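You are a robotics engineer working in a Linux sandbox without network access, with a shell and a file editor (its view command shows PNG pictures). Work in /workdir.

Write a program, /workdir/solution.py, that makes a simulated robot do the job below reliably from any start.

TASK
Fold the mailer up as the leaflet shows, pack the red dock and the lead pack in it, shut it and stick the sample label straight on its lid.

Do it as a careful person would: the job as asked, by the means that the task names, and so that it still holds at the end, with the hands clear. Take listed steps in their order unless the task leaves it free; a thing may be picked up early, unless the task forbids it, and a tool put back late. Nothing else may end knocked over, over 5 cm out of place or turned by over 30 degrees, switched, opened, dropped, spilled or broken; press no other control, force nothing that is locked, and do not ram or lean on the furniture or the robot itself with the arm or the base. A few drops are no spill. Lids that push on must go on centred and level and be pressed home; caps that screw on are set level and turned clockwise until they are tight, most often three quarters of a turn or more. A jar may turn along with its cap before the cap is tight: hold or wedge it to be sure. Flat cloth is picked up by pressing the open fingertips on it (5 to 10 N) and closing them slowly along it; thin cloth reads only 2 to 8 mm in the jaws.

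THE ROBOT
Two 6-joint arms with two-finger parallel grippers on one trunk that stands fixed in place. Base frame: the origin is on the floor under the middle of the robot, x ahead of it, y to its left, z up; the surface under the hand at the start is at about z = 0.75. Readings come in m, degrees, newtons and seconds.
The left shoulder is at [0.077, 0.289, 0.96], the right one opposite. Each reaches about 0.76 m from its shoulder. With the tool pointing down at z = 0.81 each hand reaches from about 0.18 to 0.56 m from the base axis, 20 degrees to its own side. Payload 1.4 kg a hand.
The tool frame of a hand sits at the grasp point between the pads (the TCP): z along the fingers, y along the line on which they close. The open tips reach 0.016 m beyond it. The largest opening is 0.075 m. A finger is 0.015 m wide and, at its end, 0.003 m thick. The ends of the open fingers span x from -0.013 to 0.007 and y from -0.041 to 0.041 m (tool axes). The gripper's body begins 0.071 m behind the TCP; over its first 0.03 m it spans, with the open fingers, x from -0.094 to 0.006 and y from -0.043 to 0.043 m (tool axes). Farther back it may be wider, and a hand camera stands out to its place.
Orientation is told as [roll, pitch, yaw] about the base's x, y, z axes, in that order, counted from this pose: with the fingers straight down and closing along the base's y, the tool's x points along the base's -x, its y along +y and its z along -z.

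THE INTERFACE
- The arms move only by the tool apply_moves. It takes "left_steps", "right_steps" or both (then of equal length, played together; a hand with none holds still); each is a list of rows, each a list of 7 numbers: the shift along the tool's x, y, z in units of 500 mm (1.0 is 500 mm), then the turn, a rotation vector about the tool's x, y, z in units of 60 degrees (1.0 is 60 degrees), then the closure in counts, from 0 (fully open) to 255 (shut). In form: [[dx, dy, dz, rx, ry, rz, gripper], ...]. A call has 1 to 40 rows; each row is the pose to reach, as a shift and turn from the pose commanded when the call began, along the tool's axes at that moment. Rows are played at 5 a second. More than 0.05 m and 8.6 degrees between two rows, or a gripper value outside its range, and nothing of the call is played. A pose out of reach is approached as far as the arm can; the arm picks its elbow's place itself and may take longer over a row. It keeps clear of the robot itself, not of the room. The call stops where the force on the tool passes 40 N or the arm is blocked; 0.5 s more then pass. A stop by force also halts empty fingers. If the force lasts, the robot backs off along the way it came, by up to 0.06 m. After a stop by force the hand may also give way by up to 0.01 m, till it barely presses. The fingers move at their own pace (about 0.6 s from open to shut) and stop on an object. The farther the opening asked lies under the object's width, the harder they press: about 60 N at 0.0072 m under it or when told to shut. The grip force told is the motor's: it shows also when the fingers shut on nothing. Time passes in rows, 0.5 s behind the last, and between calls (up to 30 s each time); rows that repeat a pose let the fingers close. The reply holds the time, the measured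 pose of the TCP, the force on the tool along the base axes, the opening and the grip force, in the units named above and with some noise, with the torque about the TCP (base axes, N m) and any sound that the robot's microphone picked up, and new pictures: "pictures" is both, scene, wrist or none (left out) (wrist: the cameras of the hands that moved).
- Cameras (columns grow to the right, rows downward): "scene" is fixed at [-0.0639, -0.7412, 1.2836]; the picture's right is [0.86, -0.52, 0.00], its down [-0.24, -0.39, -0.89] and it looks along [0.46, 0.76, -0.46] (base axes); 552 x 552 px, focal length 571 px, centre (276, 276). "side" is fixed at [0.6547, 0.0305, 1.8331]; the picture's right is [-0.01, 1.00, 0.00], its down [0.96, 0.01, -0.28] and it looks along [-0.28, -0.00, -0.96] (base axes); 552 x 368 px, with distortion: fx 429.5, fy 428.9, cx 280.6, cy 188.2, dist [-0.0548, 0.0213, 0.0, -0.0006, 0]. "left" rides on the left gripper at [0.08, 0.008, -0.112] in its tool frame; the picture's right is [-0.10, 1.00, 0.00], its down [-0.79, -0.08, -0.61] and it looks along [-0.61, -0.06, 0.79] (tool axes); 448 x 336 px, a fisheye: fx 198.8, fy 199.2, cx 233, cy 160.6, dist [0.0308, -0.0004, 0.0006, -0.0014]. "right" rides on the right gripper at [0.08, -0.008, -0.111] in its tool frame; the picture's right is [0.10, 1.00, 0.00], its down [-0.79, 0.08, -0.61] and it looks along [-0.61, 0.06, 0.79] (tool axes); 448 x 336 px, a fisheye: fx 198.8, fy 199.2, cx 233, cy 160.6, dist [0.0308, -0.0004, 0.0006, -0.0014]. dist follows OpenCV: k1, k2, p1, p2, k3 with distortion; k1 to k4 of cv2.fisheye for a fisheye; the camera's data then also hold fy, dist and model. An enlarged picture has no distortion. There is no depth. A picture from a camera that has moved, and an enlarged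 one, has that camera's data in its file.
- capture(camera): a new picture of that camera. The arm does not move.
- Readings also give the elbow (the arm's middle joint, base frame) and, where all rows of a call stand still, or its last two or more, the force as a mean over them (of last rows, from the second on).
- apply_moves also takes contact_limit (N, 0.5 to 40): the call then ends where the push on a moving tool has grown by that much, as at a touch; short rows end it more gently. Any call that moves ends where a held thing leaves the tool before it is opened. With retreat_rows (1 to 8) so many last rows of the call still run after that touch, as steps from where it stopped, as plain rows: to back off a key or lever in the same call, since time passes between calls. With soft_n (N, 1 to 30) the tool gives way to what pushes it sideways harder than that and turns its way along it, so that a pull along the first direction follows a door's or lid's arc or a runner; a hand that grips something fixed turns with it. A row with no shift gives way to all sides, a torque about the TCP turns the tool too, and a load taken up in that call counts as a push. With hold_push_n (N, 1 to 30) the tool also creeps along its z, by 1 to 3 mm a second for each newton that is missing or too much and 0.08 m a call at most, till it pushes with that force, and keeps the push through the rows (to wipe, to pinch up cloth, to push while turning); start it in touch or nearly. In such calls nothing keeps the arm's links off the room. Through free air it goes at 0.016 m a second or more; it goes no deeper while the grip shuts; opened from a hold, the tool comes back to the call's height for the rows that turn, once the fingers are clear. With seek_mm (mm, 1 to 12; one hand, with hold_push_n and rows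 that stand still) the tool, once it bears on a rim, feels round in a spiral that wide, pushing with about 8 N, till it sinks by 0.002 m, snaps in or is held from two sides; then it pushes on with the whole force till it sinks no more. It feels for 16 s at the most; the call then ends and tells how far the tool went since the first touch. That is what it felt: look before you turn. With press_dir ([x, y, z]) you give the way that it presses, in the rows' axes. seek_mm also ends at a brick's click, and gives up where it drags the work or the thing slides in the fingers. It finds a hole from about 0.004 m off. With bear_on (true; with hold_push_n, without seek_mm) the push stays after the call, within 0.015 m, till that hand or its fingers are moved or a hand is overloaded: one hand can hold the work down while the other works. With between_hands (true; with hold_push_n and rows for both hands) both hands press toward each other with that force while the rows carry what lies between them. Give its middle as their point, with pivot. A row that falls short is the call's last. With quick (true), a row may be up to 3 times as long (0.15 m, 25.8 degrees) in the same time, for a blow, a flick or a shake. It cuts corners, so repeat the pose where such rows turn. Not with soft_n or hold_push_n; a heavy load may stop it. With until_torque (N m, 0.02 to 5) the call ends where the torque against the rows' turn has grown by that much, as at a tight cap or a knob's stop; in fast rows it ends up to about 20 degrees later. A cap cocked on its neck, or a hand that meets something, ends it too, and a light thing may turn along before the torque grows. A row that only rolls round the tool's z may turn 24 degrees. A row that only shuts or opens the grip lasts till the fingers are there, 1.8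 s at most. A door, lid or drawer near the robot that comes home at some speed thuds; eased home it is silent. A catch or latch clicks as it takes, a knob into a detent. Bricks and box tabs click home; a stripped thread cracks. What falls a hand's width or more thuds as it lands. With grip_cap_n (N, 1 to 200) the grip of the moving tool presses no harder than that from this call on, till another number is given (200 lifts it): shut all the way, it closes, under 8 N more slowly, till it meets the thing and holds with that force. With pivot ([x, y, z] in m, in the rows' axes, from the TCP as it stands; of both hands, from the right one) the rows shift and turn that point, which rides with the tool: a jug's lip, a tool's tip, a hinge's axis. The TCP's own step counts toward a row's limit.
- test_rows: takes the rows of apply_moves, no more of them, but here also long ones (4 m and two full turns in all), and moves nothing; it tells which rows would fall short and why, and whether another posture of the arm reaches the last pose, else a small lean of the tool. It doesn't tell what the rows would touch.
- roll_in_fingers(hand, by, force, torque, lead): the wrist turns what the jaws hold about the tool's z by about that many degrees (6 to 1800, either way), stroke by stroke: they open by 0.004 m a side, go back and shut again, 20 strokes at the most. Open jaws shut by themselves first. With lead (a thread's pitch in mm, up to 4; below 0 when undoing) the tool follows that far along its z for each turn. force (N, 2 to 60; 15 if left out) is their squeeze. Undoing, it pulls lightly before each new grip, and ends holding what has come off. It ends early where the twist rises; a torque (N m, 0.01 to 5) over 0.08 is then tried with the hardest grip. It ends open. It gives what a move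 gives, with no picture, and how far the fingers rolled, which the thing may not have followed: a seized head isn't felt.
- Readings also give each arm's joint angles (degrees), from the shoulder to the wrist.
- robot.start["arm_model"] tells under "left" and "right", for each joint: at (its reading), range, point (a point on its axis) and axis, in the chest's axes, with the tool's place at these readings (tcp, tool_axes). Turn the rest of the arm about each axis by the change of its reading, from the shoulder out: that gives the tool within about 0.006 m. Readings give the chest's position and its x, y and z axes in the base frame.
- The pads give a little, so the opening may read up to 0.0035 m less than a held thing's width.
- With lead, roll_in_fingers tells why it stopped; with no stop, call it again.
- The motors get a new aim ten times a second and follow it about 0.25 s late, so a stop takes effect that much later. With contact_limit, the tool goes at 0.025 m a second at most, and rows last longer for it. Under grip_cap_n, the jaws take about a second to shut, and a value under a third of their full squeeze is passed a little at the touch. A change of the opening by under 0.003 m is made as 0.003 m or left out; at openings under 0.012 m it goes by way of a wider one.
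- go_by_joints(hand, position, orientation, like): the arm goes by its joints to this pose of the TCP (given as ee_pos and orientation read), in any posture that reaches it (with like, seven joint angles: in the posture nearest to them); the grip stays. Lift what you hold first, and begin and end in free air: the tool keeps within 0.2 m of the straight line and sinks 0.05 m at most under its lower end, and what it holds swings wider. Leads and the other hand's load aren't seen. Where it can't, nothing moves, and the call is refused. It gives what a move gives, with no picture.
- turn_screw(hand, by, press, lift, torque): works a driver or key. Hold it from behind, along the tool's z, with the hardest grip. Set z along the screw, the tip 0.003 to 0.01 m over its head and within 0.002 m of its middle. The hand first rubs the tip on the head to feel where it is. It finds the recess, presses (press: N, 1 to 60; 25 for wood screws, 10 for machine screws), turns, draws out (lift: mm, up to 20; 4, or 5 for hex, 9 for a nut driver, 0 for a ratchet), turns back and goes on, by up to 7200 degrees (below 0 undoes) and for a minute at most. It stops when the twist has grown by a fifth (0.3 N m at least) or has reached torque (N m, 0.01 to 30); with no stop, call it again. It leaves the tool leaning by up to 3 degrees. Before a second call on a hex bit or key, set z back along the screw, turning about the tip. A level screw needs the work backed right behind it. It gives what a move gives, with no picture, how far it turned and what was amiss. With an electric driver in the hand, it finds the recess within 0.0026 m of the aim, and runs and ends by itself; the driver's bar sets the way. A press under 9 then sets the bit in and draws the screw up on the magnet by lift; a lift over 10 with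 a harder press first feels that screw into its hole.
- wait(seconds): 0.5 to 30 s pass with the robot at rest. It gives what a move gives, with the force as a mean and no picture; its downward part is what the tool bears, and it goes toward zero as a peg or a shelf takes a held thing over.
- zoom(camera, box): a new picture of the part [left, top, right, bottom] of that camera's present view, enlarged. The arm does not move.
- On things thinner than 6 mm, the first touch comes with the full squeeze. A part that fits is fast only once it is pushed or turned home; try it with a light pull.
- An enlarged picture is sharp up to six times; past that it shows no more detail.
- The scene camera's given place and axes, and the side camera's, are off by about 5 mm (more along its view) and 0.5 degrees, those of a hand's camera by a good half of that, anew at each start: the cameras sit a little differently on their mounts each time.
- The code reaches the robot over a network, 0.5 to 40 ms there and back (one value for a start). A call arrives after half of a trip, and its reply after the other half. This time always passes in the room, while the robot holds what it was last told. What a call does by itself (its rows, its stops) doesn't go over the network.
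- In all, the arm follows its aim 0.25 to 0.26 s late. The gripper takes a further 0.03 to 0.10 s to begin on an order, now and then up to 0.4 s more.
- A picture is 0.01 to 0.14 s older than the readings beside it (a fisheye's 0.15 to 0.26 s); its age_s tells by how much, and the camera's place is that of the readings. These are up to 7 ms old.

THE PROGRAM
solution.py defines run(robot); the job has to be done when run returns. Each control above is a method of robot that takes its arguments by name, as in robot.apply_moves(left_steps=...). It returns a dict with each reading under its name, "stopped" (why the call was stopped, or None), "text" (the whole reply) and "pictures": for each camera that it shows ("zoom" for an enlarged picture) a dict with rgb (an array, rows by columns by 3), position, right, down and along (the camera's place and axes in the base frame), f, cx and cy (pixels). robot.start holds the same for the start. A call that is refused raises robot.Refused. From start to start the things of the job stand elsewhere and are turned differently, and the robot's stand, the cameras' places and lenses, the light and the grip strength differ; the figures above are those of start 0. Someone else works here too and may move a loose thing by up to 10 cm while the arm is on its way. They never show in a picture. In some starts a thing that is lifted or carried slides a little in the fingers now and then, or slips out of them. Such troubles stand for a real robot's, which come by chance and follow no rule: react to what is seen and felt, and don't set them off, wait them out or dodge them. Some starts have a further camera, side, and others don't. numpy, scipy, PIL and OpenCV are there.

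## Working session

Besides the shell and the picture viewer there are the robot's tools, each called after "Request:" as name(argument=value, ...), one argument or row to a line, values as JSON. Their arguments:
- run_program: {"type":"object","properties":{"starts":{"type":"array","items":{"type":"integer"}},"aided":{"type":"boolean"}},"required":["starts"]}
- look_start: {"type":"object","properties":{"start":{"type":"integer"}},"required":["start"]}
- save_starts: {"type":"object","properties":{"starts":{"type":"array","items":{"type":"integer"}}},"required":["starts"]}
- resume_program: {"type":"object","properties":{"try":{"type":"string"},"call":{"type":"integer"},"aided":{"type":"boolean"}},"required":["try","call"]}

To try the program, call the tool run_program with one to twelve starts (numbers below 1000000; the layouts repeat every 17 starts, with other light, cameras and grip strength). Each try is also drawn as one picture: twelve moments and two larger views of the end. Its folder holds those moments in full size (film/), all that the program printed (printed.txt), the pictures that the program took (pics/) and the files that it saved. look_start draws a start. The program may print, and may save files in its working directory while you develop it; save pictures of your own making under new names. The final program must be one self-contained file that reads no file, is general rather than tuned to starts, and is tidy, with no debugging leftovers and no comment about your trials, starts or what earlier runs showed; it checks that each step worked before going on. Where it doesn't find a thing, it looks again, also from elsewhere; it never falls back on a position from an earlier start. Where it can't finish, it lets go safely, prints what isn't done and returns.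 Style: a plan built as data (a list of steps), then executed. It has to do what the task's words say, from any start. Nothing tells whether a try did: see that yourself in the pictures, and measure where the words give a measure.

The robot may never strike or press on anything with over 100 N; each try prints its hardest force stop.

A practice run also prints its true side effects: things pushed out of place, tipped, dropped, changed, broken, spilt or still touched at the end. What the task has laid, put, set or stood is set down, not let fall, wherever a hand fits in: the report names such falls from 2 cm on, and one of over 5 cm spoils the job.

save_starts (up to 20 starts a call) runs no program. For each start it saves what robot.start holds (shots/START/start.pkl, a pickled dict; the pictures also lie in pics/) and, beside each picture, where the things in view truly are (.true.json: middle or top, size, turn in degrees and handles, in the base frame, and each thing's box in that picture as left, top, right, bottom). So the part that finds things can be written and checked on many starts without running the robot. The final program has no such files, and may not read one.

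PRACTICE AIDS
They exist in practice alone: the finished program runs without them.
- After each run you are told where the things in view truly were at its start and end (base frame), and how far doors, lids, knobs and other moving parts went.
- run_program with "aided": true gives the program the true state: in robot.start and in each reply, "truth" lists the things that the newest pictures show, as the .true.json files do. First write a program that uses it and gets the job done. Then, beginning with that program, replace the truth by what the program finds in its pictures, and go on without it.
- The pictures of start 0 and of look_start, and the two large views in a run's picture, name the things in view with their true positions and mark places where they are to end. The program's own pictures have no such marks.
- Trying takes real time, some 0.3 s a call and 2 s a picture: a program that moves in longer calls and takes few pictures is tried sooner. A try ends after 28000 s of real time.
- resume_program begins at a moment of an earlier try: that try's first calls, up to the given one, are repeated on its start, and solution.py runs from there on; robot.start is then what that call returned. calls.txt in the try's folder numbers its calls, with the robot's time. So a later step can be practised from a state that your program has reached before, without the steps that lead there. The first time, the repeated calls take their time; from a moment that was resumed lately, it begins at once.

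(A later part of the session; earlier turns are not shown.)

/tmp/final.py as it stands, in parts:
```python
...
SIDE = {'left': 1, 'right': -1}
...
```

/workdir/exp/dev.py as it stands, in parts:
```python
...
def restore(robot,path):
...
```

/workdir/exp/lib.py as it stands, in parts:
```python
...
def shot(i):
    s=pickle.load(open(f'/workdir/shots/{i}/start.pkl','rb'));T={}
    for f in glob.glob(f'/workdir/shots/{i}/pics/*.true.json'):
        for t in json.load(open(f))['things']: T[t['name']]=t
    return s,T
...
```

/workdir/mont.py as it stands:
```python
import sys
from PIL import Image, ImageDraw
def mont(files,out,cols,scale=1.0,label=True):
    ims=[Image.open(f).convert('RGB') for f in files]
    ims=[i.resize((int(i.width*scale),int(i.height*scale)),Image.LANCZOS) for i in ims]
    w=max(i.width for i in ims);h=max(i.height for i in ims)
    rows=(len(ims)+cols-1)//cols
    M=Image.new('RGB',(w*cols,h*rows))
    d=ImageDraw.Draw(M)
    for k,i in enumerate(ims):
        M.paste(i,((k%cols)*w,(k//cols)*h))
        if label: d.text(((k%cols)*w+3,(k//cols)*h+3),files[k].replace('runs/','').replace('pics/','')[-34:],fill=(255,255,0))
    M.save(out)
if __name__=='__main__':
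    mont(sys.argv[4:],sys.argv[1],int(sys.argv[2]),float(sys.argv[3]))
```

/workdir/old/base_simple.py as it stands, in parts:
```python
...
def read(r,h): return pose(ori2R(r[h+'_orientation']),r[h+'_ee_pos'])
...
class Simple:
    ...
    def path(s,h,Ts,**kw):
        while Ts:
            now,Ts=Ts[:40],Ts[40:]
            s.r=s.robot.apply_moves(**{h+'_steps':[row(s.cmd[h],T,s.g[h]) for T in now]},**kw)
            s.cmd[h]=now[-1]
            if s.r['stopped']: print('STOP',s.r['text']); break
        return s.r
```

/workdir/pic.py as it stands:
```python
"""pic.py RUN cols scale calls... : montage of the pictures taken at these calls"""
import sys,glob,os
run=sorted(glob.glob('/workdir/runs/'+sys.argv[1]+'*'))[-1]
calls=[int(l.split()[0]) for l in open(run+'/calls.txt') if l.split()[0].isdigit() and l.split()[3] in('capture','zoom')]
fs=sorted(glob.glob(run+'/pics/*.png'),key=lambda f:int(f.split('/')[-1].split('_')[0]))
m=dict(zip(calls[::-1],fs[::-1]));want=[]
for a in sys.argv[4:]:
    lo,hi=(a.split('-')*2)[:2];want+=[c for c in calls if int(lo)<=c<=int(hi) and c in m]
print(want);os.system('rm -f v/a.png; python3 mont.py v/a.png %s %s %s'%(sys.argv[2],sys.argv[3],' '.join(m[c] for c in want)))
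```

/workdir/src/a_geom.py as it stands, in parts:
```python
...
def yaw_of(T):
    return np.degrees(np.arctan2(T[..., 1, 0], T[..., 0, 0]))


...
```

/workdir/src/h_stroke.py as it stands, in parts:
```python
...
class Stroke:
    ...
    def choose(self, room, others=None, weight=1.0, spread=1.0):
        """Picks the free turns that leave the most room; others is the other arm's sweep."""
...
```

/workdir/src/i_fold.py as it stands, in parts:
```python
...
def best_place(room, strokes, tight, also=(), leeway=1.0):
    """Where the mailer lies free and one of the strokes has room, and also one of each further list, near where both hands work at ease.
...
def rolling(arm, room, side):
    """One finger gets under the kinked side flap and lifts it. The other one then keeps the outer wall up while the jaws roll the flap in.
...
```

```bash
cd /workdir && cat exp/t_map.py exp/lib.py; python3 exp/t_map.py 100_start113@320
```

```text
exec(open('/workdir/exp/lib.py').read())
class R: start=shot(3)[0];Refused=Exception
def draw(room,extra=(),k=700):
    px=lambda p:np.int32(np.stack([(0.85-p[...,1])*k,(0.95-p[...,0])*k],-1))
    X,Y=np.meshgrid(0.95-np.arange(int(1.05*k))/k,0.85-np.arange(int(1.3*k))/k,indexing='ij')
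    P=np.stack([X,Y,0*X+0.76],-1);f=room.free_bench(P);im=np.full((*X.shape,3),255,np.uint8);im[f>0]=(170,200,255)
    for n,s in {**room.things,'trunk':BODY['trunk']}.items(): im[slab_distances(s[None],P)[0]<0]=(120,120,120) if n=='trunk' else (0,160,0)
    for M,col in [(room.M,(160,80,0)),*[(m,(255,0,0)) for m in extra]]:
        for n,T in panel_poses(M,room.folds).items(): cv2.polylines(im,[px(apply(T,PANELS[n][3]))],True,col,1)
    for s in (1,-1):
        for r in (.47,.61,.73): cv2.circle(im,tuple(map(int,px(np.array([.06,.3*s])))),int(r*k),(200,0,200) if s<0 else (0,150,150),1)
    return im
if __name__=='__main__':
    rig,_=restore(R,sys.argv[1]);save('/workdir/v/m',draw(rig.room));print({n:((T[:2,3]*1e3).round(),round(yaw_of(T))) for n,T in rig.room.places.items()})
import glob,pickle,json,os,time,sys
for _f in sorted(glob.glob('/workdir/src/[a-x]_*.py')): exec(compile(open(_f).read(),_f,'exec'))
exec(open('/workdir/exp/dev.py').read())
def shot(i):
    s=pickle.load(open(f'/workdir/shots/{i}/start.pkl','rb'));T={}
    for f in glob.glob(f'/workdir/shots/{i}/pics/*.true.json'):
        for t in json.load(open(f))['things']: T[t['name']]=t
    return s,T
def load_dump(f):
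    d=pickle.load(open(f,'rb'));views=[]
    for v in d['views']:
        V=View.__new__(View);V.__dict__=dict(v);V.smooth=cv2.GaussianBlur(V.rgb.astype(np.float32),(0,0),0.6);views.append(V)
    room=Room();room.__dict__.update(d['room']);return d,views,room
def overlay(V,M,folds,col=(0,255,0),k=2,im=None):
    im=cv2.resize(V.rgb,None,fx=k,fy=k,interpolation=cv2.INTER_CUBIC) if im is None else im
    for n,T in panel_poses(M,folds).items():
        o=PANELS[n][3];P=resample(np.r_[o,o[:1]],[6]*len(o));uv=(V.project(apply(T,P))+.5)*k-.5
        cv2.polylines(im,[np.int32(np.clip(uv,-3000,3000)*8)],True,col,1,cv2.LINE_AA,3)
    return im
def tile(ims,cols,name='a',h=None):
    h=h or ims[0].shape[0];ims=[cv2.resize(i,(i.shape[1]*h//i.shape[0],h),interpolation=cv2.INTER_AREA) for i in ims]
    rows=[np.hstack(ims[k:k+cols]) for k in range(0,len(ims),cols)];w=max(r.shape[1] for r in rows)
    save('/workdir/v/'+name,np.vstack([np.pad(r,((0,0),(0,w-r.shape[1]),(0,0))) for r in rows]))
def pic(f):
    d=json.load(open(f[:-4]+'.json'));d['rgb']=cv2.imread(f)[...,::-1];return View(d)
def cal_clues(run,side=False):
    A=pickle.load(open('/workdir/runs/%s/auto.pkl'%run,'rb'));last=min(n for n in A if pickle.loads(A[n])[4]['M'] is not None)
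    class R: start=shot(3)[0];Refused=Exception
    end,_=restore(R,'%s@%d'%(run,last));out=[]
    for f in sorted(glob.glob('/workdir/runs/%s/pics/*.png'%run)):
        n,cam=os.path.basename(f)[:-4].split('_');n=int(n)
        if 0<n<last and cam!='zoom' and (side or cam!='side'):
            rig,_=restore(R,'%s@%d'%(run,max(k for k in A if k<=n)));V=pic(f)
            for h,a in rig.arms.items(): a.offset,a.mount=end.arms[h].offset,end.arms[h].mount
            if cam in SIDE: a=rig.arms[cam];V.T=a.pose@a.mount@inv(a.told)@V.told
            else: V.T=end.fixed[cam].T
            out.append(clues_of(rig,V))
    return end,out

def pictures(run):
    """(call, camera, file) of each picture that the program took"""
    calls=[int(l.split()[0]) for l in open('/workdir/runs/%s/calls.txt'%run) if l.split()[-1] in('capture','zoom')]
    files=sorted((f for f in glob.glob('/workdir/runs/%s/pics/*.png'%run) if not os.path.basename(f).startswith('000_')),key=lambda f:int(os.path.basename(f).split('_')[0]))
    return [(n,os.path.basename(f)[:-4].split('_')[1],f) for n,f in zip(calls[-len(files):],files)]
def survey_clues(run):
    """the rig and the clues of the first survey"""
    A=pickle.load(open('/workdir/runs/%s/auto.pkl'%run,'rb'));last=min(n for n in A if pickle.loads(A[n])[4]['M'] is not None)
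    end=min(n for n in A if pickle.loads(A[n])[4]['bench'] is not None);out=[]
    class R: start=shot(3)[0];Refused=Exception
    for n,cam,f in pictures(run):
        if last<=n<end:
            rig,_=restore(R,'%s@%d'%(run,max(k for k in A if k<=n)));V=pic(f)
            if cam in SIDE: a=rig.arms[cam];V.T=a.pose@a.mount@inv(a.told)@V.told
            else: V.T=rig.fixed[cam].T
            out.append(clues_of(rig,V));out[-1].cam=cam
    return rig,out
{'tray': (array([ 330., -365.]), 15), 'dock': (array([ 285., -381.]), 16), 'label': (array([427., 234.]), 9), 'feeder': (array([427., 234.]), 9), 'pack': (array([ 376., -357.]), -169)}
```

View /workdir/v/m.png

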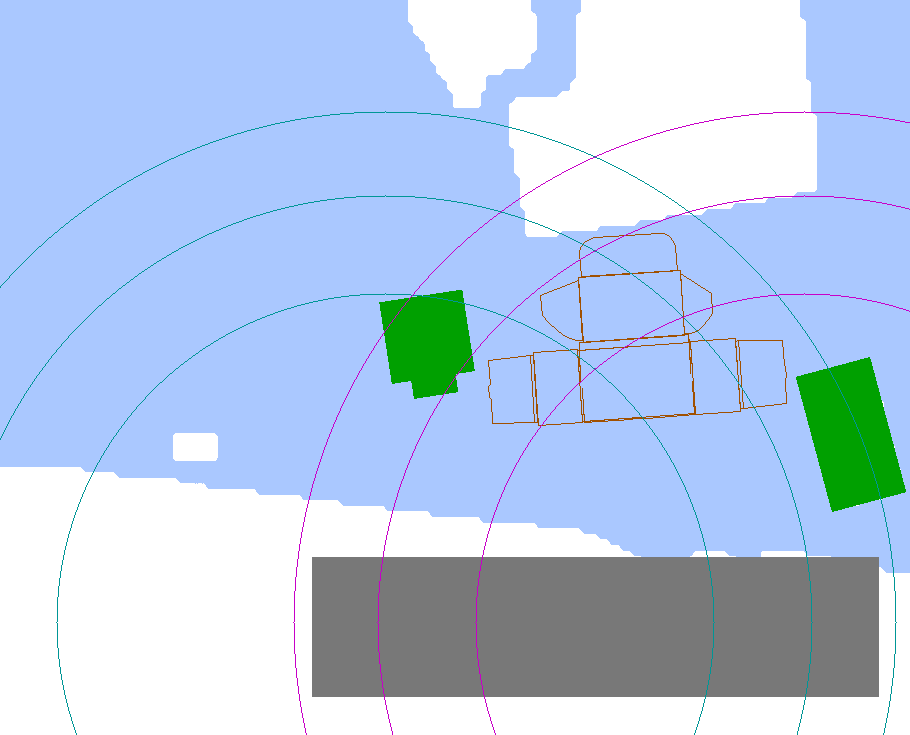

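```bash
cd /workdir && cat > exp/t_side.py <<'EOF'
exec(open('/workdir/exp/lib.py').read())
class R: start=shot(3)[0];Refused=Exception
log=lambda *a:None
for run in sys.argv[1:]:
    run=os.path.basename(run)
    txt=open('/workdir/runs/%s/log.txt'%run).read()
    i=txt.find('## kink the left')
    if i<0: continue
    n=int(re.findall(r'== @(\d+)',txt[:i])[-1])
    rig,_=restore(R,'%s@%d'%(run,n));room=rig.room;out=[]
    for side in SIDE:
        later=copy.copy(room);later.folds={**room.folds,'inner '+side:15,'front':88,'back':80}
        st=rolling(rig.arms[side],later,side).choose(later)
        M,low,stay=best_place(later,[st],st.tight)
        out.append('%s tight %.2f stay %5.1f best %5.1f (%d %d %d)'%(side[0],st.tight,stay,low,*(M[:2,3]*1e3),yaw_of(M)))
    print(run,int(run.split('start')[1])%17,'(%d %d %d)'%(*(room.M[:2,3]*1e3),yaw_of(room.M)),' | '.join(out),flush=True)
EOF
(python3 exp/t_side.py runs/100_* > /tmp/a.txt &  python3 exp/t_side.py runs/098_* > /tmp/b.txt; wait); cat /tmp/a.txt /tmp/b.txt
```

```text
100_start105 3 (381 47 -4) l tight 1.48 stay  44.7 best   3.8 (398 -23 -11) | r tight 0.84 stay  15.2 best   3.3 (401 40 -10)
100_start106 4 (375 57 1) l tight 1.69 stay  58.4 best   3.2 (423 39 -2) | r tight 1.16 stay  28.3 best   2.4 (400 41 6)
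100_start107 5 (382 113 2) l tight 1.99 stay 132.8 best  17.5 (421 183 -8) | r tight 0.75 stay  57.2 best  15.0 (380 167 12)
100_start108 6 (372 125 -1) l tight 4.06 stay 335.7 best  10.0 (403 121 -11) | r tight 0.37 stay   9.6 best   7.3 (414 119 2)
100_start109 7 (386 97 -2) l tight 0.96 stay  22.4 best  10.5 (414 128 10) | r tight 0.33 stay   6.1 best   4.5 (388 104 1)
100_start110 8 (354 -61 15) l tight 1.89 stay  76.9 best  12.5 (382 -157 7) | r tight 0.92 stay  22.5 best   4.3 (391 -82 7)
100_start112 10 (354 126 -2) l tight 2.51 stay 133.2 best  13.7 (417 160 7) | r tight 1.68 stay  63.4 best  10.1 (395 136 -8)
100_start113 11 (404 -60 4) l tight 1.36 stay  40.0 best  19.3 (398 -60 18) | r tight 0.07 stay   3.2 best   4.4 (389 -49 10)
100_start114 12 (375 -20 -10) l tight 0.47 stay   6.8 best   4.8 (378 -30 -12) | r tight 1.81 stay  67.6 best  11.7 (404 19 -17)
100_start117 15 (381 1 0) l tight 1.30 stay  33.9 best  17.9 (409 -5 14) | r tight 0.60 stay   7.2 best   1.0 (387 7 5)
100_start120 1 (415 -21 -5) l tight 0.00 stay   1.7 best   1.7 (420 -14 -3) | r tight 0.06 stay   1.7 best   3.1 (414 0 -7)
100_start121 2 (392 -121 4) l tight 0.16 stay   8.0 best   1.1 (393 -34 -3) | r tight 0.72 stay  17.6 best   1.4 (410 -27 2)
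098_start100 15 (377 16 1) l tight 1.27 stay  32.2 best   6.9 (379 -59 -11) | r tight 0.68 stay   9.4 best   0.8 (395 6 0)
098_start102 0 (360 25 2) l tight 1.88 stay  71.1 best   3.4 (405 0 10) | r tight 1.34 stay  36.3 best   0.7 (403 7 0)
098_start103 1 (425 -5 -5) l tight 0.00 stay   2.1 best   1.9 (411 -29 -5) | r tight 0.09 stay   2.2 best   2.3 (413 -25 -6)
098_start104 2 (450 -165 3) l tight 0.00 stay  14.8 best   1.4 (395 -40 0) | r tight 0.00 stay  14.8 best   0.8 (406 -12 -2)
098_start92 7 (381 94 0) l tight 1.18 stay  32.2 best   9.5 (414 116 8) | r tight 0.38 stay   6.9 best   4.8 (389 102 0)
098_start93 8 (369 -144 2) l tight 0.46 stay  12.7 best   8.0 (378 -117 5) | r tight 1.31 stay  42.8 best   3.1 (391 -75 3)
098_start94 9 (382 63 0) l tight 1.52 stay  47.8 best  41.3 (411 42 -4) | r tight 0.86 stay  16.6 best   4.8 (445 53 5)
098_start95 10 (346 99 -10) l tight 2.15 stay  99.9 best  10.4 (365 55 -20) | r tight 2.48 stay 130.3 best  10.9 (388 132 -5)
098_start96 11 (364 -65 0) l tight 1.35 stay  40.3 best  36.2 (372 -54 7) | r tight 1.98 stay  81.9 best   3.6 (419 -55 1)
098_start97 12 (363 44 -4) l tight 1.92 stay  74.9 best   2.6 (387 16 -11) | r tight 1.98 stay  79.5 best   7.5 (406 66 -8)
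098_start98 13 (389 19 0) l tight 0.70 stay  10.1 best   1.9 (399 9 -8) | r tight 0.71 stay  10.4 best   2.2 (405 20 3)
098_start99 14 (394 17 -3) l tight 0.18 stay   1.2 best   0.4 (396 -14 -1) | r tight 0.23 stay   1.6 best   1.0 (395 29 0)
```

```bash
cd /workdir && sed -n '/^def search/,/^$/p' src/a_geom.py; grep -n "class Trouble" -A8 src/a_geom.py; cat src/j_lid.py src/k_pack.py
```

```text
def search(cost, size, first=None, count=160, rounds=7, spread=1.0):
    """Lowest cost found by sampling ever closer round the best samples, and where it lies."""
    best = np.zeros(size) if first is None else first
    X = best + spread * RANDOM.standard_normal((3 * count, size))
    for k in range(rounds):
        X[0] = best
        costs = cost(X)
        order = np.argsort(costs)
        best, lowest, parents = X[order[0]], costs[order[0]], X[order[:max(2, 14 - 2 * k)]]
        X = parents[RANDOM.integers(len(parents), size=count)]
        X = X + spread * 0.45 * 0.72 ** k * RANDOM.standard_normal(X.shape) * (RANDOM.random(X.shape) < 0.6)
    return lowest, best

19:class Trouble(Exception):
20-    """A step that could not be done."""
21-
22-
23-class NoRoom(Trouble):
24-    """A step that the arms have no room or reach for."""
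25-
26-
27-def rv(v):


# ---------------------------------------------------------------- the lid
def bend_tuck(rig, peak=112):
    """The tuck is left well short of square: its spring against the front wall is what keeps the lid shut."""
    room = rig.room
    moments = [({'tuck': a, 'lid': min(room.folds['lid'], -0.52 * a)}, np.interp(a, [0, 25, 140], [0, 1.2, 2.4]), -EZ)
               for a in np.linspace(room.folds['tuck'], peak, 7)[1:]]
    ending = [{'tuck': 96, 'lid': -52}, {'tuck': 82, 'lid': -34}, {'tuck': 68, 'lid': -17}, {'tuck': 66, 'lid': -34}]
    perform_alone(rig, [stroke for arm in rig.arms.values() for stroke in
                        pinching(arm, room, 'tuck', mm(247, arm.s * 46, 0.8), -arm.s * EY, moments, -15 * arm.s, ending)], dwell=8)


def bend_wing(rig, side, peak=86):
    room, s, wing = rig.room, SIDE[side], 'wing ' + side
    first = max(room.folds[wing], 18)
    moments = [({wing: a}, 0, panel_pose(room, 'lid')[:3, 2]) for a in np.linspace(first, peak, 4)[1:]]
    strokes = pinching(rig.arms[side], room, wing, mm(170, s * 106, 0.8), -s * EY, moments, -15 * s, None, {wing: first}, 0.056)
    perform(rig, strokes, holding(rig, (0, 20), (10, 15), 16), dwell=3)


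def crease_wing(rig, side, peak=165):
    """One fingertip pushes the wing over while the other finger passes behind the lid and backs it."""
    room, s, arm, wing, strokes = rig.room, SIDE[side], rig.arms[side], 'wing ' + side, []
    rest, lid = room.folds[wing], panel_pose(room, 'lid')
    corner = apply(lid, mm(170, s * (WING_Y + 1), 0))
    for camera in (EX, -EX):
        axes = lid[:3, :3] @ rot(s * EX, 20) @ pointing(rot(EZ, -15 * s) @ (-s * EY), camera)
        finger = np.sign(axes[:, 1] @ lid[:3, 2])

        def at(angle, r, slack, push=0.0, fold=None, **more):
            face = on_face(room, wing, mm(170, s * (WING_Y + r), 0), {wing: angle})
            span = finger * axes[:, 1] @ (face['point'] - corner)
            return key(axes=axes, opening=span + slack / 1000, push=-s * push * EY, folds={wing: fold or angle}, finger=finger, half=PAD, **face, **more)
        work = [at(a, r, slack, push, ways=EY) for a, r, slack, push in
                [(58, 42, 24, 1), (78, 41, 20, 1.8), (98, 40, 14, 2.4), (118, 38, 4, 2.6), (142, 37, 0, 2), (peak, 36, 0, 0.5)] if a > rest + 5]
        parts = ([at(min(rest - 12, 68), 42, 30, fold=rest, back=back) for back in (0.06, 0.015)], [], work,
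                 [at(125, 37, 4), at(75, 38, 16, fold=92), at(72, 38, 16, fold=92, back=0.04, step=0.014)])
        strokes.append(Stroke(arm, room.M, parts, ([12 * axes[:, 1]], ()), (wing, 'lid'), reach=0.07))
    perform(rig, strokes, holding(rig, (15, 10), (8, 15)), dwell=4)


def across_lid(camera, lean):
    """Axes of a hand that closes from front to back, and which of its fingers is the rear one."""
    axes = pointing(rot(-EY, lean) @ -EZ, camera)
    return axes, np.sign(axes[0, 1])


def steadying(rig):
    """The other hand's fingers lie across the side wall on its side during a stroke."""
    def hold(stroke):
        arm = rig.other(stroke.arm)
        return best_of([bearing(stroke, arm, mm(-30, arm.s * 70, 64), pointing([0.3, -0.85 * arm.s, -0.5], camera), 13, np.diag([7, 12, 12]))
                        for camera in (EX, -EX)], rig.room)
    return hold


def standing(arm, room, peak=36):
    """The hand comes under the lid from the side and pushes it over."""
    return pressing(arm, room, 'lid', lambda _: mm(190, arm.s * 40, 0), peak, 2.0,
                    lambda angle: pointing([0.15, -0.85 * arm.s, np.interp(angle, [-60, 10], [-0.4, -0.8])], -EX), freedom=0.3, beside=['wing ' + arm.hand])


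def stand_lid(rig):
    perform(rig, [standing(arm, rig.room) for arm in rig.arms.values()], steadying(rig), dwell=4)


SHUT_LID = dict.fromkeys(('lid', 'tuck', 'wing left', 'wing right'), 90.0)
# Shutting the lid: its angle, how far the hand leans toward the robot, and how far it lags behind the lid's arc (mm).
SHUTTING = [(12, 0, 0), (24, 4, 1), (38, 17, 4), (50, 29, 8), (57, 35, 11), (62, 37, 12)]


def shutting(arm, room, camera):
    """The open jaws ride on the lid's front corner: one fingertip keeps the tuck in against the wings, the other finger brings the lid down.

    Lagging keeps the corner deep between the fingers. A lid that lies too low for the tuck to pass the wall is first led back up;
    one whose tuck is in already is only pressed home."""
    lid, tuck = room.folds['lid'], room.folds['tuck']
    angles, leans, lags = np.array(SHUTTING).T

    def lagging(a, t):
        moved = shift(mm(np.interp(a, angles, lags) - np.interp(min(lid, 38), angles, lags), 0, 0))
        return dict(moved=moved, folds={'lid': a, 'tuck': t, 'floor': moved})

    def astride(a, t, opening=None, **more):
        folds, (axes, rear) = {'lid': a, 'tuck': t}, across_lid(camera, np.interp(a, angles, leans))
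        face, across = on_face(room, 'tuck', mm(TUCK_X + 38, arm.s * 20, 0), folds), rear * axes[:, 1]
        T = panel_pose(room, 'lid', folds)
        to_corner = apply(T, mm(TUCK_X, 0, 0)) - face['point']
        span = to_corner @ across if a < 0 else to_corner @ T[:3, 2] / (across @ T[:3, 2])
        return key(axes=axes, opening=opening or min(span, OPEN), finger=-rear, half=PAD, **face, **more)

    def on_lid(a, lean, opening, push, **more):
        axes, rear = across_lid(camera, lean)
        point = apply(panel_pose(room, 'lid', {'lid': a}), mm(186, arm.s * 20, 0))
        return key(point, axes, opening, -push * EZ, finger=rear, half=NO_PUSH, **lagging(a, np.interp(a, [65, 90], [108, 90])), **more)
    first = min(lid, 38)
    work = [astride(first, 108, 0.052, **lagging(first, 108))]
    work += [astride(a, 114, ways=[EX, EZ], **lagging(a, 114)) for a in (first, *angles[angles > first + 4])]
    work += [on_lid(67, 12, 0.04, 1.5, step=0.003), on_lid(75, 10, OPEN, 2, step=0.004), on_lid(83, 12, OPEN, 2)]
    work += [on_lid(90, 14, OPEN, push, step=0.004) for push in (5, 12)]
    if lid > 72:
        parts = [on_lid(75, 10, OPEN, 0, back=back) for back in (0.06, 0.025)], [], work[-3:]
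    else:
        parts = [astride(lid, tuck - 12, 0.06, back=back) for back in (0.04, 0.008)], [astride(lid, tuck + 4, 0.06)], work
    leaving = [on_lid(90, 14, OPEN, 0), dict(on_lid(90, 14, OPEN, 0, back=0.12, step=0.016), folds={'lid': 45, 'tuck': 88})]
    stroke = Stroke(arm, room.M, (*parts, leaving), ([-12 * arm.s * EX], ()), ('lid', 'tuck', 'front'), [mm(0, 8, 0)], 0.06, 0.33)
    stroke.x[0] = 1.6
    return stroke


def shut_lid(rig):
    perform_alone(rig, [shutting(arm, rig.room, camera) for arm in rig.arms.values() for camera in (EY, -EY)], dwell=12)


# ---------------------------------------------------------------- packing
# Where the fingertips take a thing, its width there, the force of the grip, and its seat in the mailer.
Load = namedtuple('Load', 'spot width force seat')
LOADS = {'pack': Load(mm(-10, 0, 10), 0.036, 14, mm(5, -24, 0)), 'dock': Load(mm(-11, 0, 25), 0.04, 25, mm(5, 26, 0))}
PACKING_LEAN = 26


def taking(arm, T, name, lean):
    load = LOADS[name]

    def at(height, slack, **more):
        return key(load.spot + height * EZ, rot(-EY, lean) @ DOWN, load.width + slack, half=NO_PUSH, **more)
    parts = ([at(0.075, 0.024)], [at(0.04, 0.024, step=0.012), at(0, 0.024)], [], [at(0.02, -0.01), at(0.085, -0.01, step=0.014)])
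    return Stroke(arm, T, parts, ([6 * EX], ()), (name, 'tray', 'bench'), reach=0.045)


def take(rig, name):
    """The hand looks at the thing from right above it, and takes it across its short side, leaning as it must in the mailer if it can."""
    room, load, T = rig.room, LOADS[name], located(rig, name)
    room.things.pop(name, None)
    for lean in (PACKING_LEAN, 12, -2, -16):
        if (stroke := best_of([taking(arm, T @ flat_pose(0, 0, turn, 0), name, lean) for arm in rig.arms.values() for turn in (0, 180)], room)).tight < 0.8:
            break
    else:
        forget(room, name)
        raise NoRoom('no hand gets at the ' + name)
    arm = stroke.arm
    log('   plan', arm.hand, lean, round(stroke.tight, 2), stroke.x.round(1))  # DEV
    rig.clear_way(rig.other(arm), stroke.bodies())
    stroke.come(rig)
    stroke.frame = found_again(room, close_up(rig, arm, apply(T, load.spot * EZ)), name, stroke.frame)
    stroke.meet(rig)
    rig.settle(arm, 0.0025, 1)
    rig.grip(arm, load.width - 0.01, load.force)
    arm.load = name, lean
    forget(room, name)
    stroke.leave(rig)
    check_load(rig, arm)


def check_load(rig, arm):
    rig.flush()
    name = arm.load[0]
    log('   load', round(arm.width * 1e3, 1), rig.reply[arm.hand + '_gripper_force'])  # DEV
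    if arm.width < arm.opening + 0.002:
        arm.load = None
        rig.grip(arm, OPEN)
        raise Trouble('the %s is not in the hand' % name)


def carrier(rig, name):
    return next((arm for arm in rig.arms.values() if arm.load and arm.load[0] == name), None)


def putting(arm, T, name, lean):
    """The thing comes in from the side, is set down and let go."""
    load = LOADS[name]

    def at(height, slack=-0.01, aside=0, **more):
        return key(load.spot + [0, aside, height], rot(-EY, lean) @ DOWN, load.width + slack, half=NO_PUSH, **more)
    parts = ([at(0.088, aside=0.12 * arm.s * (lean == PACKING_LEAN)), at(0.085, step=0.02)], [at(0.012, step=0.012)], [at(-0.004, step=0.004)],
             [at(-0.002, 0.009), at(-0.002, 0.009), at(0.085, 0.009, step=0.014)])
    return Stroke(arm, T, parts, ([1 * EX], ()), ('bench',), sure=0.5)


def packing(arm, room, name):
    return putting(arm, room.M @ shift(LOADS[name].seat), name, PACKING_LEAN)


def putting_aside(arm, room):
    """Puts the load on a free place of the bench that the hand reaches at ease, turned away from its shoulder."""
    yaw, reach = (v.ravel() for v in np.meshgrid(np.arange(-60, 61, 5), np.arange(0.3, 0.46, 0.03)))
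    T = flat_pose(*CHAIN[arm.hand][0][0, :2], yaw) @ shift(reach[:, None] * EX)
    slabs = np.array([BODY['trunk'], *room.things.values(), block(room.M @ shift(0.05 * EX), 0.24, 0.2, 0, 0.1)])
    free = np.minimum(room.free_bench(T[:, :3, 3]), slab_distances(slabs, T[:, :3, 3]).min(0))
    bare = copy.copy(room)
    bare.M = None
    tight = np.max([stroke.tightness(np.zeros((len(T), 1)), bare, moves=T).max(0)
                    for stroke in (putting(arm, np.eye(4), *arm.load), taking(arm, np.eye(4), arm.load[0], PACKING_LEAN))], 0)
    return putting(arm, T[(np.minimum(free, 0.075) - abs(yaw) / 6000 - 0.03 * tight ** 4).argmax()], *arm.load)


def set_down(rig, stroke, into_mailer=False):
    arm, name = stroke.arm, stroke.arm.load[0]
    log('   plan', arm.hand, round(stroke.tight, 2), stroke.x.round(1))  # DEV
    rig.clear_way(rig.other(arm), stroke.bodies())
    stroke.come(rig)
    check_load(rig, arm)
    if into_mailer:
        stroke.sight(rig)
    stroke.meet(rig)
    if not stroke.work(rig):
        raise Trouble('the %s does not go down' % name)
    arm.load = None
    stroke.leave(rig)
    note_thing(rig.room, name, stroke.frame)
    rig.grip(arm, OPEN)


def pack(rig, name):
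    """A thing that had to be taken with another lean is first set down where it can be taken anew."""
    if not carrier(rig, name):
        take(rig, name)
    room, arm = rig.room, carrier(rig, name)
    if arm.load[1] != PACKING_LEAN:
        return set_down(rig, putting_aside(arm, room).choose(room))
    stroke = packing(arm, room, name).choose(room)
    if stroke.tight < 0.9 or not make_room(rig, [stroke], stroke.tight):
        set_down(rig, stroke, True)


def look_inside(rig):
    """Notes what lies in its place in the mailer, clear of the wings and the tuck."""
    look(rig)
    room, clues = rig.room, look_down(rig, rig.room.M, 0.02)
    for name in LOADS:
        if not carrier(rig, name) and (T := find_thing(clues, name)) is not None and gap(T, room.M)[0] < 0.15:
            log('   inside', name, ((inv(room.M) @ T)[:2, 3] * 1e3).round(1), yaw_of(inv(room.M) @ T).round(1))  # DEV
            note_thing(room, name, T)
            room.packed.discard(name)
            if (abs(apply(inv(room.M) @ T, SHAPES[name]) - mm(7, 0, 0))[:, :2] < mm(46, 63)).all():
                room.packed.add(name)
                forget(room, name)


def look_at_lid(rig):
    """The open box's rim can pass for a shut lid, but not while the dock is to be seen."""
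    room = rig.room
    look(rig)
    if room.folds['lid'] > 80 and find_thing(look_down(rig, room.M, 0.02), 'dock') is not None:
        room.folds['lid'], room.worked = 0.0, dict(SHUT_LID)
        look(rig)
```

```bash
cd /workdir && cat src/l_label.py; grep -n "" runs/100_start117/log.txt | sed -n '/## stick the label/,$p' | head -50 | cut -c1-200
```

```text
# ---------------------------------------------------------------- the label
LABEL, LABEL_SEAT, ON_FEEDER = tier(80, 60, 0)[[0, 1, 3, 2]], shift(mm(0, -20, 65.2)), shift(mm(0, 0, 75))
# A grasp of the label's end tells the camera's side, and how the fingers are turned on the label.
LABEL_GRASPS = [(camera, turn) for camera in (1, -1) for turn in (0, 15, -15, 30, -30)]


def fit_label(clues, T, spread):
    """The label's pose near T, from its outline in the pictures, or None. spread tells how far it may be shifted (mm) and turned."""
    def placed(x):
        return T @ pose(rv(np.radians((x * spread)[3:])), (x * spread)[:3] / 1000)

    def misfit(x, view, rays):
        corners = apply(placed(x), LABEL) - view.T[:3, 3]
        sides, middle = unit(np.cross(corners, np.roll(corners, -1, 0))), corners.mean(0)
        return 1000 * norm(T[:3, 3] - view.T[:3, 3]) * ((rays @ sides.T * -np.sign(sides @ middle)).max(1) + 0.5 / view.f[0])

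    def fit(seen):
        x = np.zeros(6)
        for loss in ('soft_l1', 'cauchy'):
            x = least_squares(lambda x: np.concatenate([0.3 * x] + [misfit(x, *s) for s in seen]), x, loss=loss, f_scale=0.5, max_nfev=15).x
        return x
    seen = []
    for c in clues:
        expected, found = c.view.project(apply(T, LABEL)), [(0.55, None)]
        area = cv2.contourArea(np.float32(expected)) + 1
        for outline in outlines(c, sheets):
            if 0.6 < cv2.contourArea(outline) / area < 1.5 and norm(outline.mean(0) - expected.mean(0)) ** 2 < area:
                sight = c.view, c.view.rays(outline[np.linspace(0, len(outline) - 1, 80).astype(int)]) @ c.view.T[:3, :3].T
                found.append((np.exp(-misfit(fit([sight]), *sight) ** 2).mean(), sight))
        log('   label fits', np.round(sorted(f[0] for f in found), 2))  # DEV
        seen += filter(None, [max(found, key=lambda f: f[0])[1]])
    if seen: log('   label', (fit(seen) * spread).round(1))  # DEV
    return placed(fit(seen)) if seen else None


def label_key(grasp, slope, x, z, opening=SHUT, **more):
    """The lower fingertip at x and z from the middle of the label's near end."""
    camera, turn = grasp
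    axes = rot(EY, slope) @ rot(EZ, turn) @ pointing(EX, camera * EY)
    return key(mm(x - 40, 0, z), axes, opening, finger=-np.sign(axes[2, 1]), half=NO_PUSH, **more)


def peeling(arm, T, grasp, slope):
    """The lower finger gets under the label's free end and lifts it as the jaws shut; then the hand peels it off."""
    wide = max(0.034, 0.016 / np.cos(np.radians(slope)))

    def at(*place, **more):
        return label_key(grasp, slope, *place, folds=SHUT_LID, **more)
    lifting = [at(0, z, opening, back=-0.012, step=0.003) for z, opening in np.linspace([0, wide - 0.004], [6, 0.02], 2 + (wide > 0.04))]
    parts = ([at(-6, -3, wide, back=0.038)], [at(-6, -3, wide, back=-0.012), lifting[0]],
             lifting[1:] + [at(11, 3, 0.008, step=0.003), at(13, 6, step=0.002), at(13, 6)]
             + [at(13 + 0.3 * h, 6 + h, step=0.004) for h in (12, 25, 40, 55, 85)], [at(38, 98)])
    return Stroke(arm, T, parts, ([2.5 * EY], ()), ('label', 'feeder'), reach=0.05)


def laying(arm, room, grasp):
    """The label's far end meets the lid first, and the hand swings down about it."""
    def at(angle, *opening, **more):
        x, _, z = rot(EY, angle) @ (-66.5 * EX)
        return label_key(grasp, 54, 78 + x, z, *opening, folds=SHUT_LID, **more)
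    parts = ([at(62, moved=shift(0.025 * EZ))], [], [at(angle, step=0.004) for angle in (62, 48, 34, 20, 6)],
             [at(6, 0.012, moved=shift(mm(x, 0, z)), step=0.004) for x, z in ((0, 0), (0, 0), (-18, 1), (-34, 24), (-38, 38))])
    return Stroke(arm, room.M @ LABEL_SEAT, parts, ([8 * EY], ()), ('lid',), sure=0.33)


def label_ways(rig):
    """For each grasp: what it costs to peel the label with it, the way to do so, the way to lay it, and the grasp."""
    room, T = rig.room, located(rig, 'label') @ ON_FEEDER
    arm, ways = nearest_arm(rig, T), []
    for grasp in LABEL_GRASPS:
        peels = {slope: peeling(arm, T, grasp, slope).choose(room) for slope in (42, 58, 70)}
        costs = {slope: peel.cost + max(grasp[1] / 55, -grasp[1] / 90) ** 2 + ((slope - 42) / 70) ** 2 for slope, peel in peels.items()}
        slope = min(costs, key=costs.get)
        peels[slope].slope = slope  # DEV
        ways.append((costs[slope], peels[slope], laying(arm, room, grasp).choose(room), grasp))
    return ways


def peel_label(rig):
    """The hand looks at the label from close by before it takes it."""
    room, (_, stroke, lay, grasp) = rig.room, min(label_ways(rig), key=lambda way: way[0] + way[2].cost)
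    arm = stroke.arm
    if max(stroke.tight, lay.tight) > 0.9:
        forget(room, 'label')
        raise NoRoom('no hand gets the label onto the lid')
    log('   plan', arm.hand, grasp, stroke.slope, round(stroke.tight, 2), stroke.x.round(1))  # DEV
    rig.clear_way(rig.other(arm), stroke.bodies())
    stroke.come(rig)
    clues = close_up(rig, arm, stroke.frame[:3, 3])
    stroke.frame = fit_label(clues, found_again(room, clues, 'label', room.places['label']) @ ON_FEEDER, (6, 6, 5, 1, 1, 5))
    if stroke.frame is None:
        raise Trouble('the label cannot be made out')
    stroke.meet(rig)
    rig.settle(arm, 0.002, 2)
    arm.load = 'label', grasp
    forget(room, 'label')
    stroke.work(rig)
    stroke.leave(rig)


def pinning(arm, room):
    """Ways to pin the label on the lid, while the fingers that laid it pull free of its glue."""
    spot, strokes = apply(LABEL_SEAT, mm(16, 0, 0)), []
    for lean, swing in ((0.8, 0), (0.8, 70), (0.8, -70), (0.3, 0)):
        def at(height, **more):
            return key(spot + height * EZ, at_ease(arm, room.M, spot, lean) @ rot(EZ, swing), folds=SHUT_LID, **more)
        parts = ([at(0.03, back=0.05), at(0.01)], [at(0, push=-1.5 * EZ, step=0.0016), at(0, push=-9 * EZ)], [], [at(0.01, step=0.004), at(0.03, back=0.05)])
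        strokes.append(Stroke(arm, room.M, parts, (0.7 * ANY_WAY, ()), NAMES, [mm(7, 0, 0), mm(0, 8, 0)]))
    return strokes


def stick_label(rig):
    room = rig.room
    if not carrier(rig, 'label'):
        peel_label(rig)
    arm = carrier(rig, 'label')
    stroke = laying(arm, room, arm.load[1]).choose(room)
    hold = best_of(pinning(rig.other(arm), room), room, Sweep(stroke.bodies()[:, stroke.leaves:]))
    log('   plan', arm.hand, round(stroke.tight, 2), stroke.x.round(1), round(hold.tight, 2), hold.x.round(1))  # DEV
    rig.clear_way(hold.arm, stroke.bodies())
    stroke.begin(rig)
    stroke.work(rig)
    arm.load = None
    with contextlib.suppress(Trouble):
        hold.begin(rig)
        rig.flush()
    snap(rig)  # DEV
    stroke.leave(rig)
    rig.flush()
    snap(rig)  # DEV
    hold.leave(rig)


def return_label(rig, arm):
    stroke = laying(arm, rig.room, arm.load[1])
    stroke.frame, stroke.touching = rig.room.places['feeder'] @ ON_FEEDER, ('feeder',)
    stroke.choose(rig.room).come(rig)
    stroke.work(rig)
    arm.load = None
    stroke.leave(rig)


def dabbing(arm, room):
    """The fingertips press the label down spot by spot, from its far end on."""
    axes, spots = at_ease(arm, room.M, np.zeros(3)), [apply(room.label, mm(x, y, 0)) for x in (30, 10, -10, -30) for y in (0, 20, -20)]
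    dabs = [key(spot + height * EZ, axes, push=-push * EZ, step=step)
            for spot in spots for height, push, step in ((0.009, 0, 0.01), (0, 1.5, 0.0016), (0, 4, 1), (0, 7, 1), (0, 7, 1), (0.009, 0, 0.004))]
    parts = [key(spots[0] + height * EZ, axes) for height in (0.06, 0.03)], dabs, [], [key(spots[-1] + 0.06 * EZ, axes, step=0.015)]
    return Stroke(arm, room.M, parts, (0.4 * ANY_WAY, ()), ('lid', 'tuck', 'front', 'back', 'wing left', 'wing right'), sure=0.33)


def press_label(rig):
    perform_alone(rig, [dabbing(arm, rig.room) for arm in rig.arms.values()])
    rig.flush()
    rig.room.pressed = True


def look_at_label(rig):
    room = rig.room
    look(rig)
    T = fit_label(look_down(rig, room.M, 0.065), room.M @ LABEL_SEAT, (15, 15, 2, 1, 3, 15))
    room.label = None if T is None else flat_pose(*(inv(room.M) @ T)[:2, 3], yaw_of(inv(room.M) @ T), LABEL_SEAT[2, 3])


def to_pack(rig):
    first, second = (packing(nearest_arm(rig, located(rig, name)), rig.room, name).choose(rig.room) for name in LOADS)
    return [first], [[second]]


def to_finish(rig):
    ways, later = label_ways(rig), copy.copy(rig.room)
    later.folds = {**later.folds, 'lid': 7}
    lays = [lay for cost, _, lay, _ in ways if cost < min(way[0] for way in ways) + 0.25]
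    return lays, [[shutting(arm, later, arm.s * EY) for arm in rig.arms.values()], pinning(rig.other(lays[0].arm), later)[::3]]


def place_mailer(rig, purpose):
    """While its front wall is still a handle, the mailer goes where it leaves room round the things and for the strokes of that purpose."""
    (strokes, also), room = purpose(rig), copy.copy(rig.room)
    room.things = {**room.things, **{name: block(T, 0.15, 0.11, -0.05, 0.15) for name, T in room.places.items() if name != 'tray'}}
    M, lowest, staying = best_place(room, strokes, min(stroke.tight for stroke in strokes), also, 2.2)
    if lowest < staying - 2.5:
        carry(rig, M)
    else:
        room.placed.add(purpose.__name__)
439:## stick the label on
440:   plan left (1, 15) 58 0.0 [0.]
441:   find label 1.2
442:   close [-1.8  3.6] 0.2
443:   label fits [0.55 0.63 0.63 0.73 0.75 0.76 0.78]
444:   label fits [0.55 0.66 0.66 0.81 0.81 0.86 0.87 0.88 0.89]
445:   label [ 2.2 -0.6 -3.5  1.2 -0.7  0.3]
446:     3 @711 [-1.  0. -2.] [] 92/88/98/97 [90, 90, 90, 90] 89/91/98/97 w 20 20
447:   ! 712 stopped in row 2 (left hand): the force on the tool passed its limit at 40 N (the readings are from after the stop); the commanded pose is now the measured one
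448:TROUBLE a move fell short: stopped in row 2 (left hand): the force on the tool passed its limit at 40 N (the readings are from after the stop); the commanded pose is now the measured one
449:== @720 t1213 q0.84/1 back=90 BEL=90 BER=90 front=90 FEL=90 FER=90 IL=90(84?) IR=90 lid=92 OL=90 OR=90 TL=90(95?) TR=90 tuck=90 WL=90(98?) WR=90(97) M 374 -22 2
450:   label fits [0.55]
451:   label fits [0.55]
452:## stick the label on
453:   plan left 0.0 [0.] 0.4 [ 1.6  0.2  1.6  0.7 -2. ]
454:   near 0.81 [-3.7  1.2  0. ] [ 0.1  1.1 -0.5]
455:     1 @729 [ 0.  0. -1.] [] 92/88/98/97 [90, 90, 90, 90] 89/91/98/97 w 0 0
456:     2 @730 [ 1. -1.  4.] [] 92/88/98/97 [90, 90, 90, 90] 89/91/98/97 w 0 0
457:     3 @731 [2. 0. 3.] [] 92/88/98/97 [90, 90, 90, 90] 89/91/98/97 w 0 0
458:     4 @732 [ 2.  1. -1.] [] 92/88/98/97 [90, 90, 90, 90] 89/91/98/97 w 0 0
459:     5 @733 [-1.  2. -3.] [] 92/88/98/97 [90, 90, 90, 90] 89/91/98/97 w 0 0
460:   near 0.7 [ 1.9 -1.1  1.9] [ 1.7  0.7 -0.1]
461:== @743 t1252 q0.82/1 back=90 BEL=90 BER=90 front=90 FEL=90 FER=90 IL=90(84) IR=90 lid=92 OL=90 OR=90 TL=90(95) TR=90 tuck=90 WL=90(98) WR=90(97) M 373 -22 2
462:   label fits [0.55]
463:   label fits [0.06 0.55]
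464:## stick the label on
465:   find label 2.7
466:   plan left (1, 15) 58 0.0 [0.]
467:   find label 1.2
468:   close [-1.9  3.7] -0.5
469:   label fits [0.55 0.57 0.59 0.63 0.71 0.76 0.79 0.8  0.81]
470:   label fits [0.55 0.65 0.66 0.81 0.81 0.84 0.87 0.87 0.9 ]
471:   label [ 1.6 -0.5 -2.7  2.3 -1.   0.3]
472:     3 @763 [ 2.  1. -1.] [] 92/88/98/97 [90, 90, 90, 90] 89/91/98/97 w 20 20
473:     4 @764 [ 0.  1. -1.] [] 92/88/98/97 [90, 90, 90, 90] 89/91/98/97 w 8 8
474:     5 @765 [-2.  1. -3.] [] 92/88/98/97 [90, 90, 90, 90] 89/91/98/97 w 0 0
475:     6 @766 [ 1.  0. -1.] [] 92/88/98/97 [90, 90, 90, 90] 89/91/98/97 w 0 0
476:     7 @767 [-0.  1. -1.] [] 92/88/98/97 [90, 90, 90, 90] 89/91/98/97 w 0 0
477:     8 @768 [-1.  1. -1.] [] 92/88/98/97 [90, 90, 90, 90] 89/91/98/97 w 0 0
478:     9 @769 [ 1. -0.  1.] [] 92/88/98/97 [90, 90, 90, 90] 89/91/98/97 w 0 0
479:     10 @770 [-0. -0. -1.] [] 92/88/98/97 [90, 90, 90, 90] 89/91/98/97 w 0 0
480:     11 @771 [1. 0. 0.] [] 92/88/98/97 [90, 90, 90, 90] 89/91/98/97 w 0 0
481:   plan left 0.0 [0.] 0.54 [ 1.6  0.5  1.3  1.6 -0.7]
482:   near 0.8 [-4.9  1.1 -0. ] [ 0.2  1.2 -0.5]
483:     1 @777 [-1.  0. -5.] [] 92/88/98/97 [90, 90, 90, 90] 89/91/98/97 w 0 0
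484:     2 @778 [-1. -1.  2.] [] 92/88/98/97 [90, 90, 90, 90] 89/91/98/97 w 0 0
485:     3 @779 [ 0. -1.  2.] [] 92/88/98/97 [90, 90, 90, 90] 89/91/98/97 w 0 0
486:     4 @780 [ 0. -0. -1.] [] 92/88/98/97 [90, 90, 90, 90] 89/91/98/97 w 0 0
487:     5 @781 [ 0.  1. -4.] [] 92/88/98/97 [90, 90, 90, 90] 89/91/98/97 w 0 0
488:   near 0.58 [-0.9 -1.4  2.9] [ 1.4 -0.3  0.1]
```

```bash
cd /workdir && rm -f v/a.png; python3 pic.py 100_start117 4 0.62 706-712 758-791; grep -n "" runs/100_start117/calls.txt | sed -n '758,792p' | cut -c1-60 | tr '\n' ';' | sed 's/  */ /g'; python3 exp/t_map.py 100_start117@702
```

```text
[707, 708, 758, 759, 773, 783, 788, 789, 790]
758:758 1276.5 s capture;759:759 1276.5 s zoom;760:760 1279.9 s apply_moves;761:761 1280.6 s apply_moves;762:762 1281.3 s apply_moves;763:763 1282.2 s apply_moves;764:764 1283.1 s apply_moves;765:765 1283.9 s apply_moves;766:766 1284.6 s apply_moves;767:767 1285.9 s apply_moves;768:768 1287.2 s apply_moves;769:769 1288.6 s apply_moves;770:770 1289.9 s apply_moves;771:771 1292.0 s apply_moves;772:772 1296.8 s apply_moves;773:773 1296.8 s capture;774:774 1297.6 s apply_moves;775:775 1298.3 s apply_moves;776:776 1299.0 s apply_moves;777:777 1301.0 s apply_moves;778:778 1302.5 s apply_moves;779:779 1304.0 s apply_moves;780:780 1305.5 s apply_moves;781:781 1307.0 s apply_moves;782:782 1313.7 s apply_moves;783:783 1313.7 s capture;784:784 1314.5 s apply_moves;785:785 1316.8 s apply_moves;786:786 1321.3 s apply_moves;787:787 1327.7 s apply_moves;788:788 1327.7 s capture;789:789 1327.7 s capture;790:790 1327.8 s zoom;791:791 1329.1 s wait;792:792 1331.5 s apply_moves;{'tray': (array([ 515., -270.]), 18), 'label': (array([372., 352.]), -10), 'feeder': (array([372., 352.]), -10)}
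```

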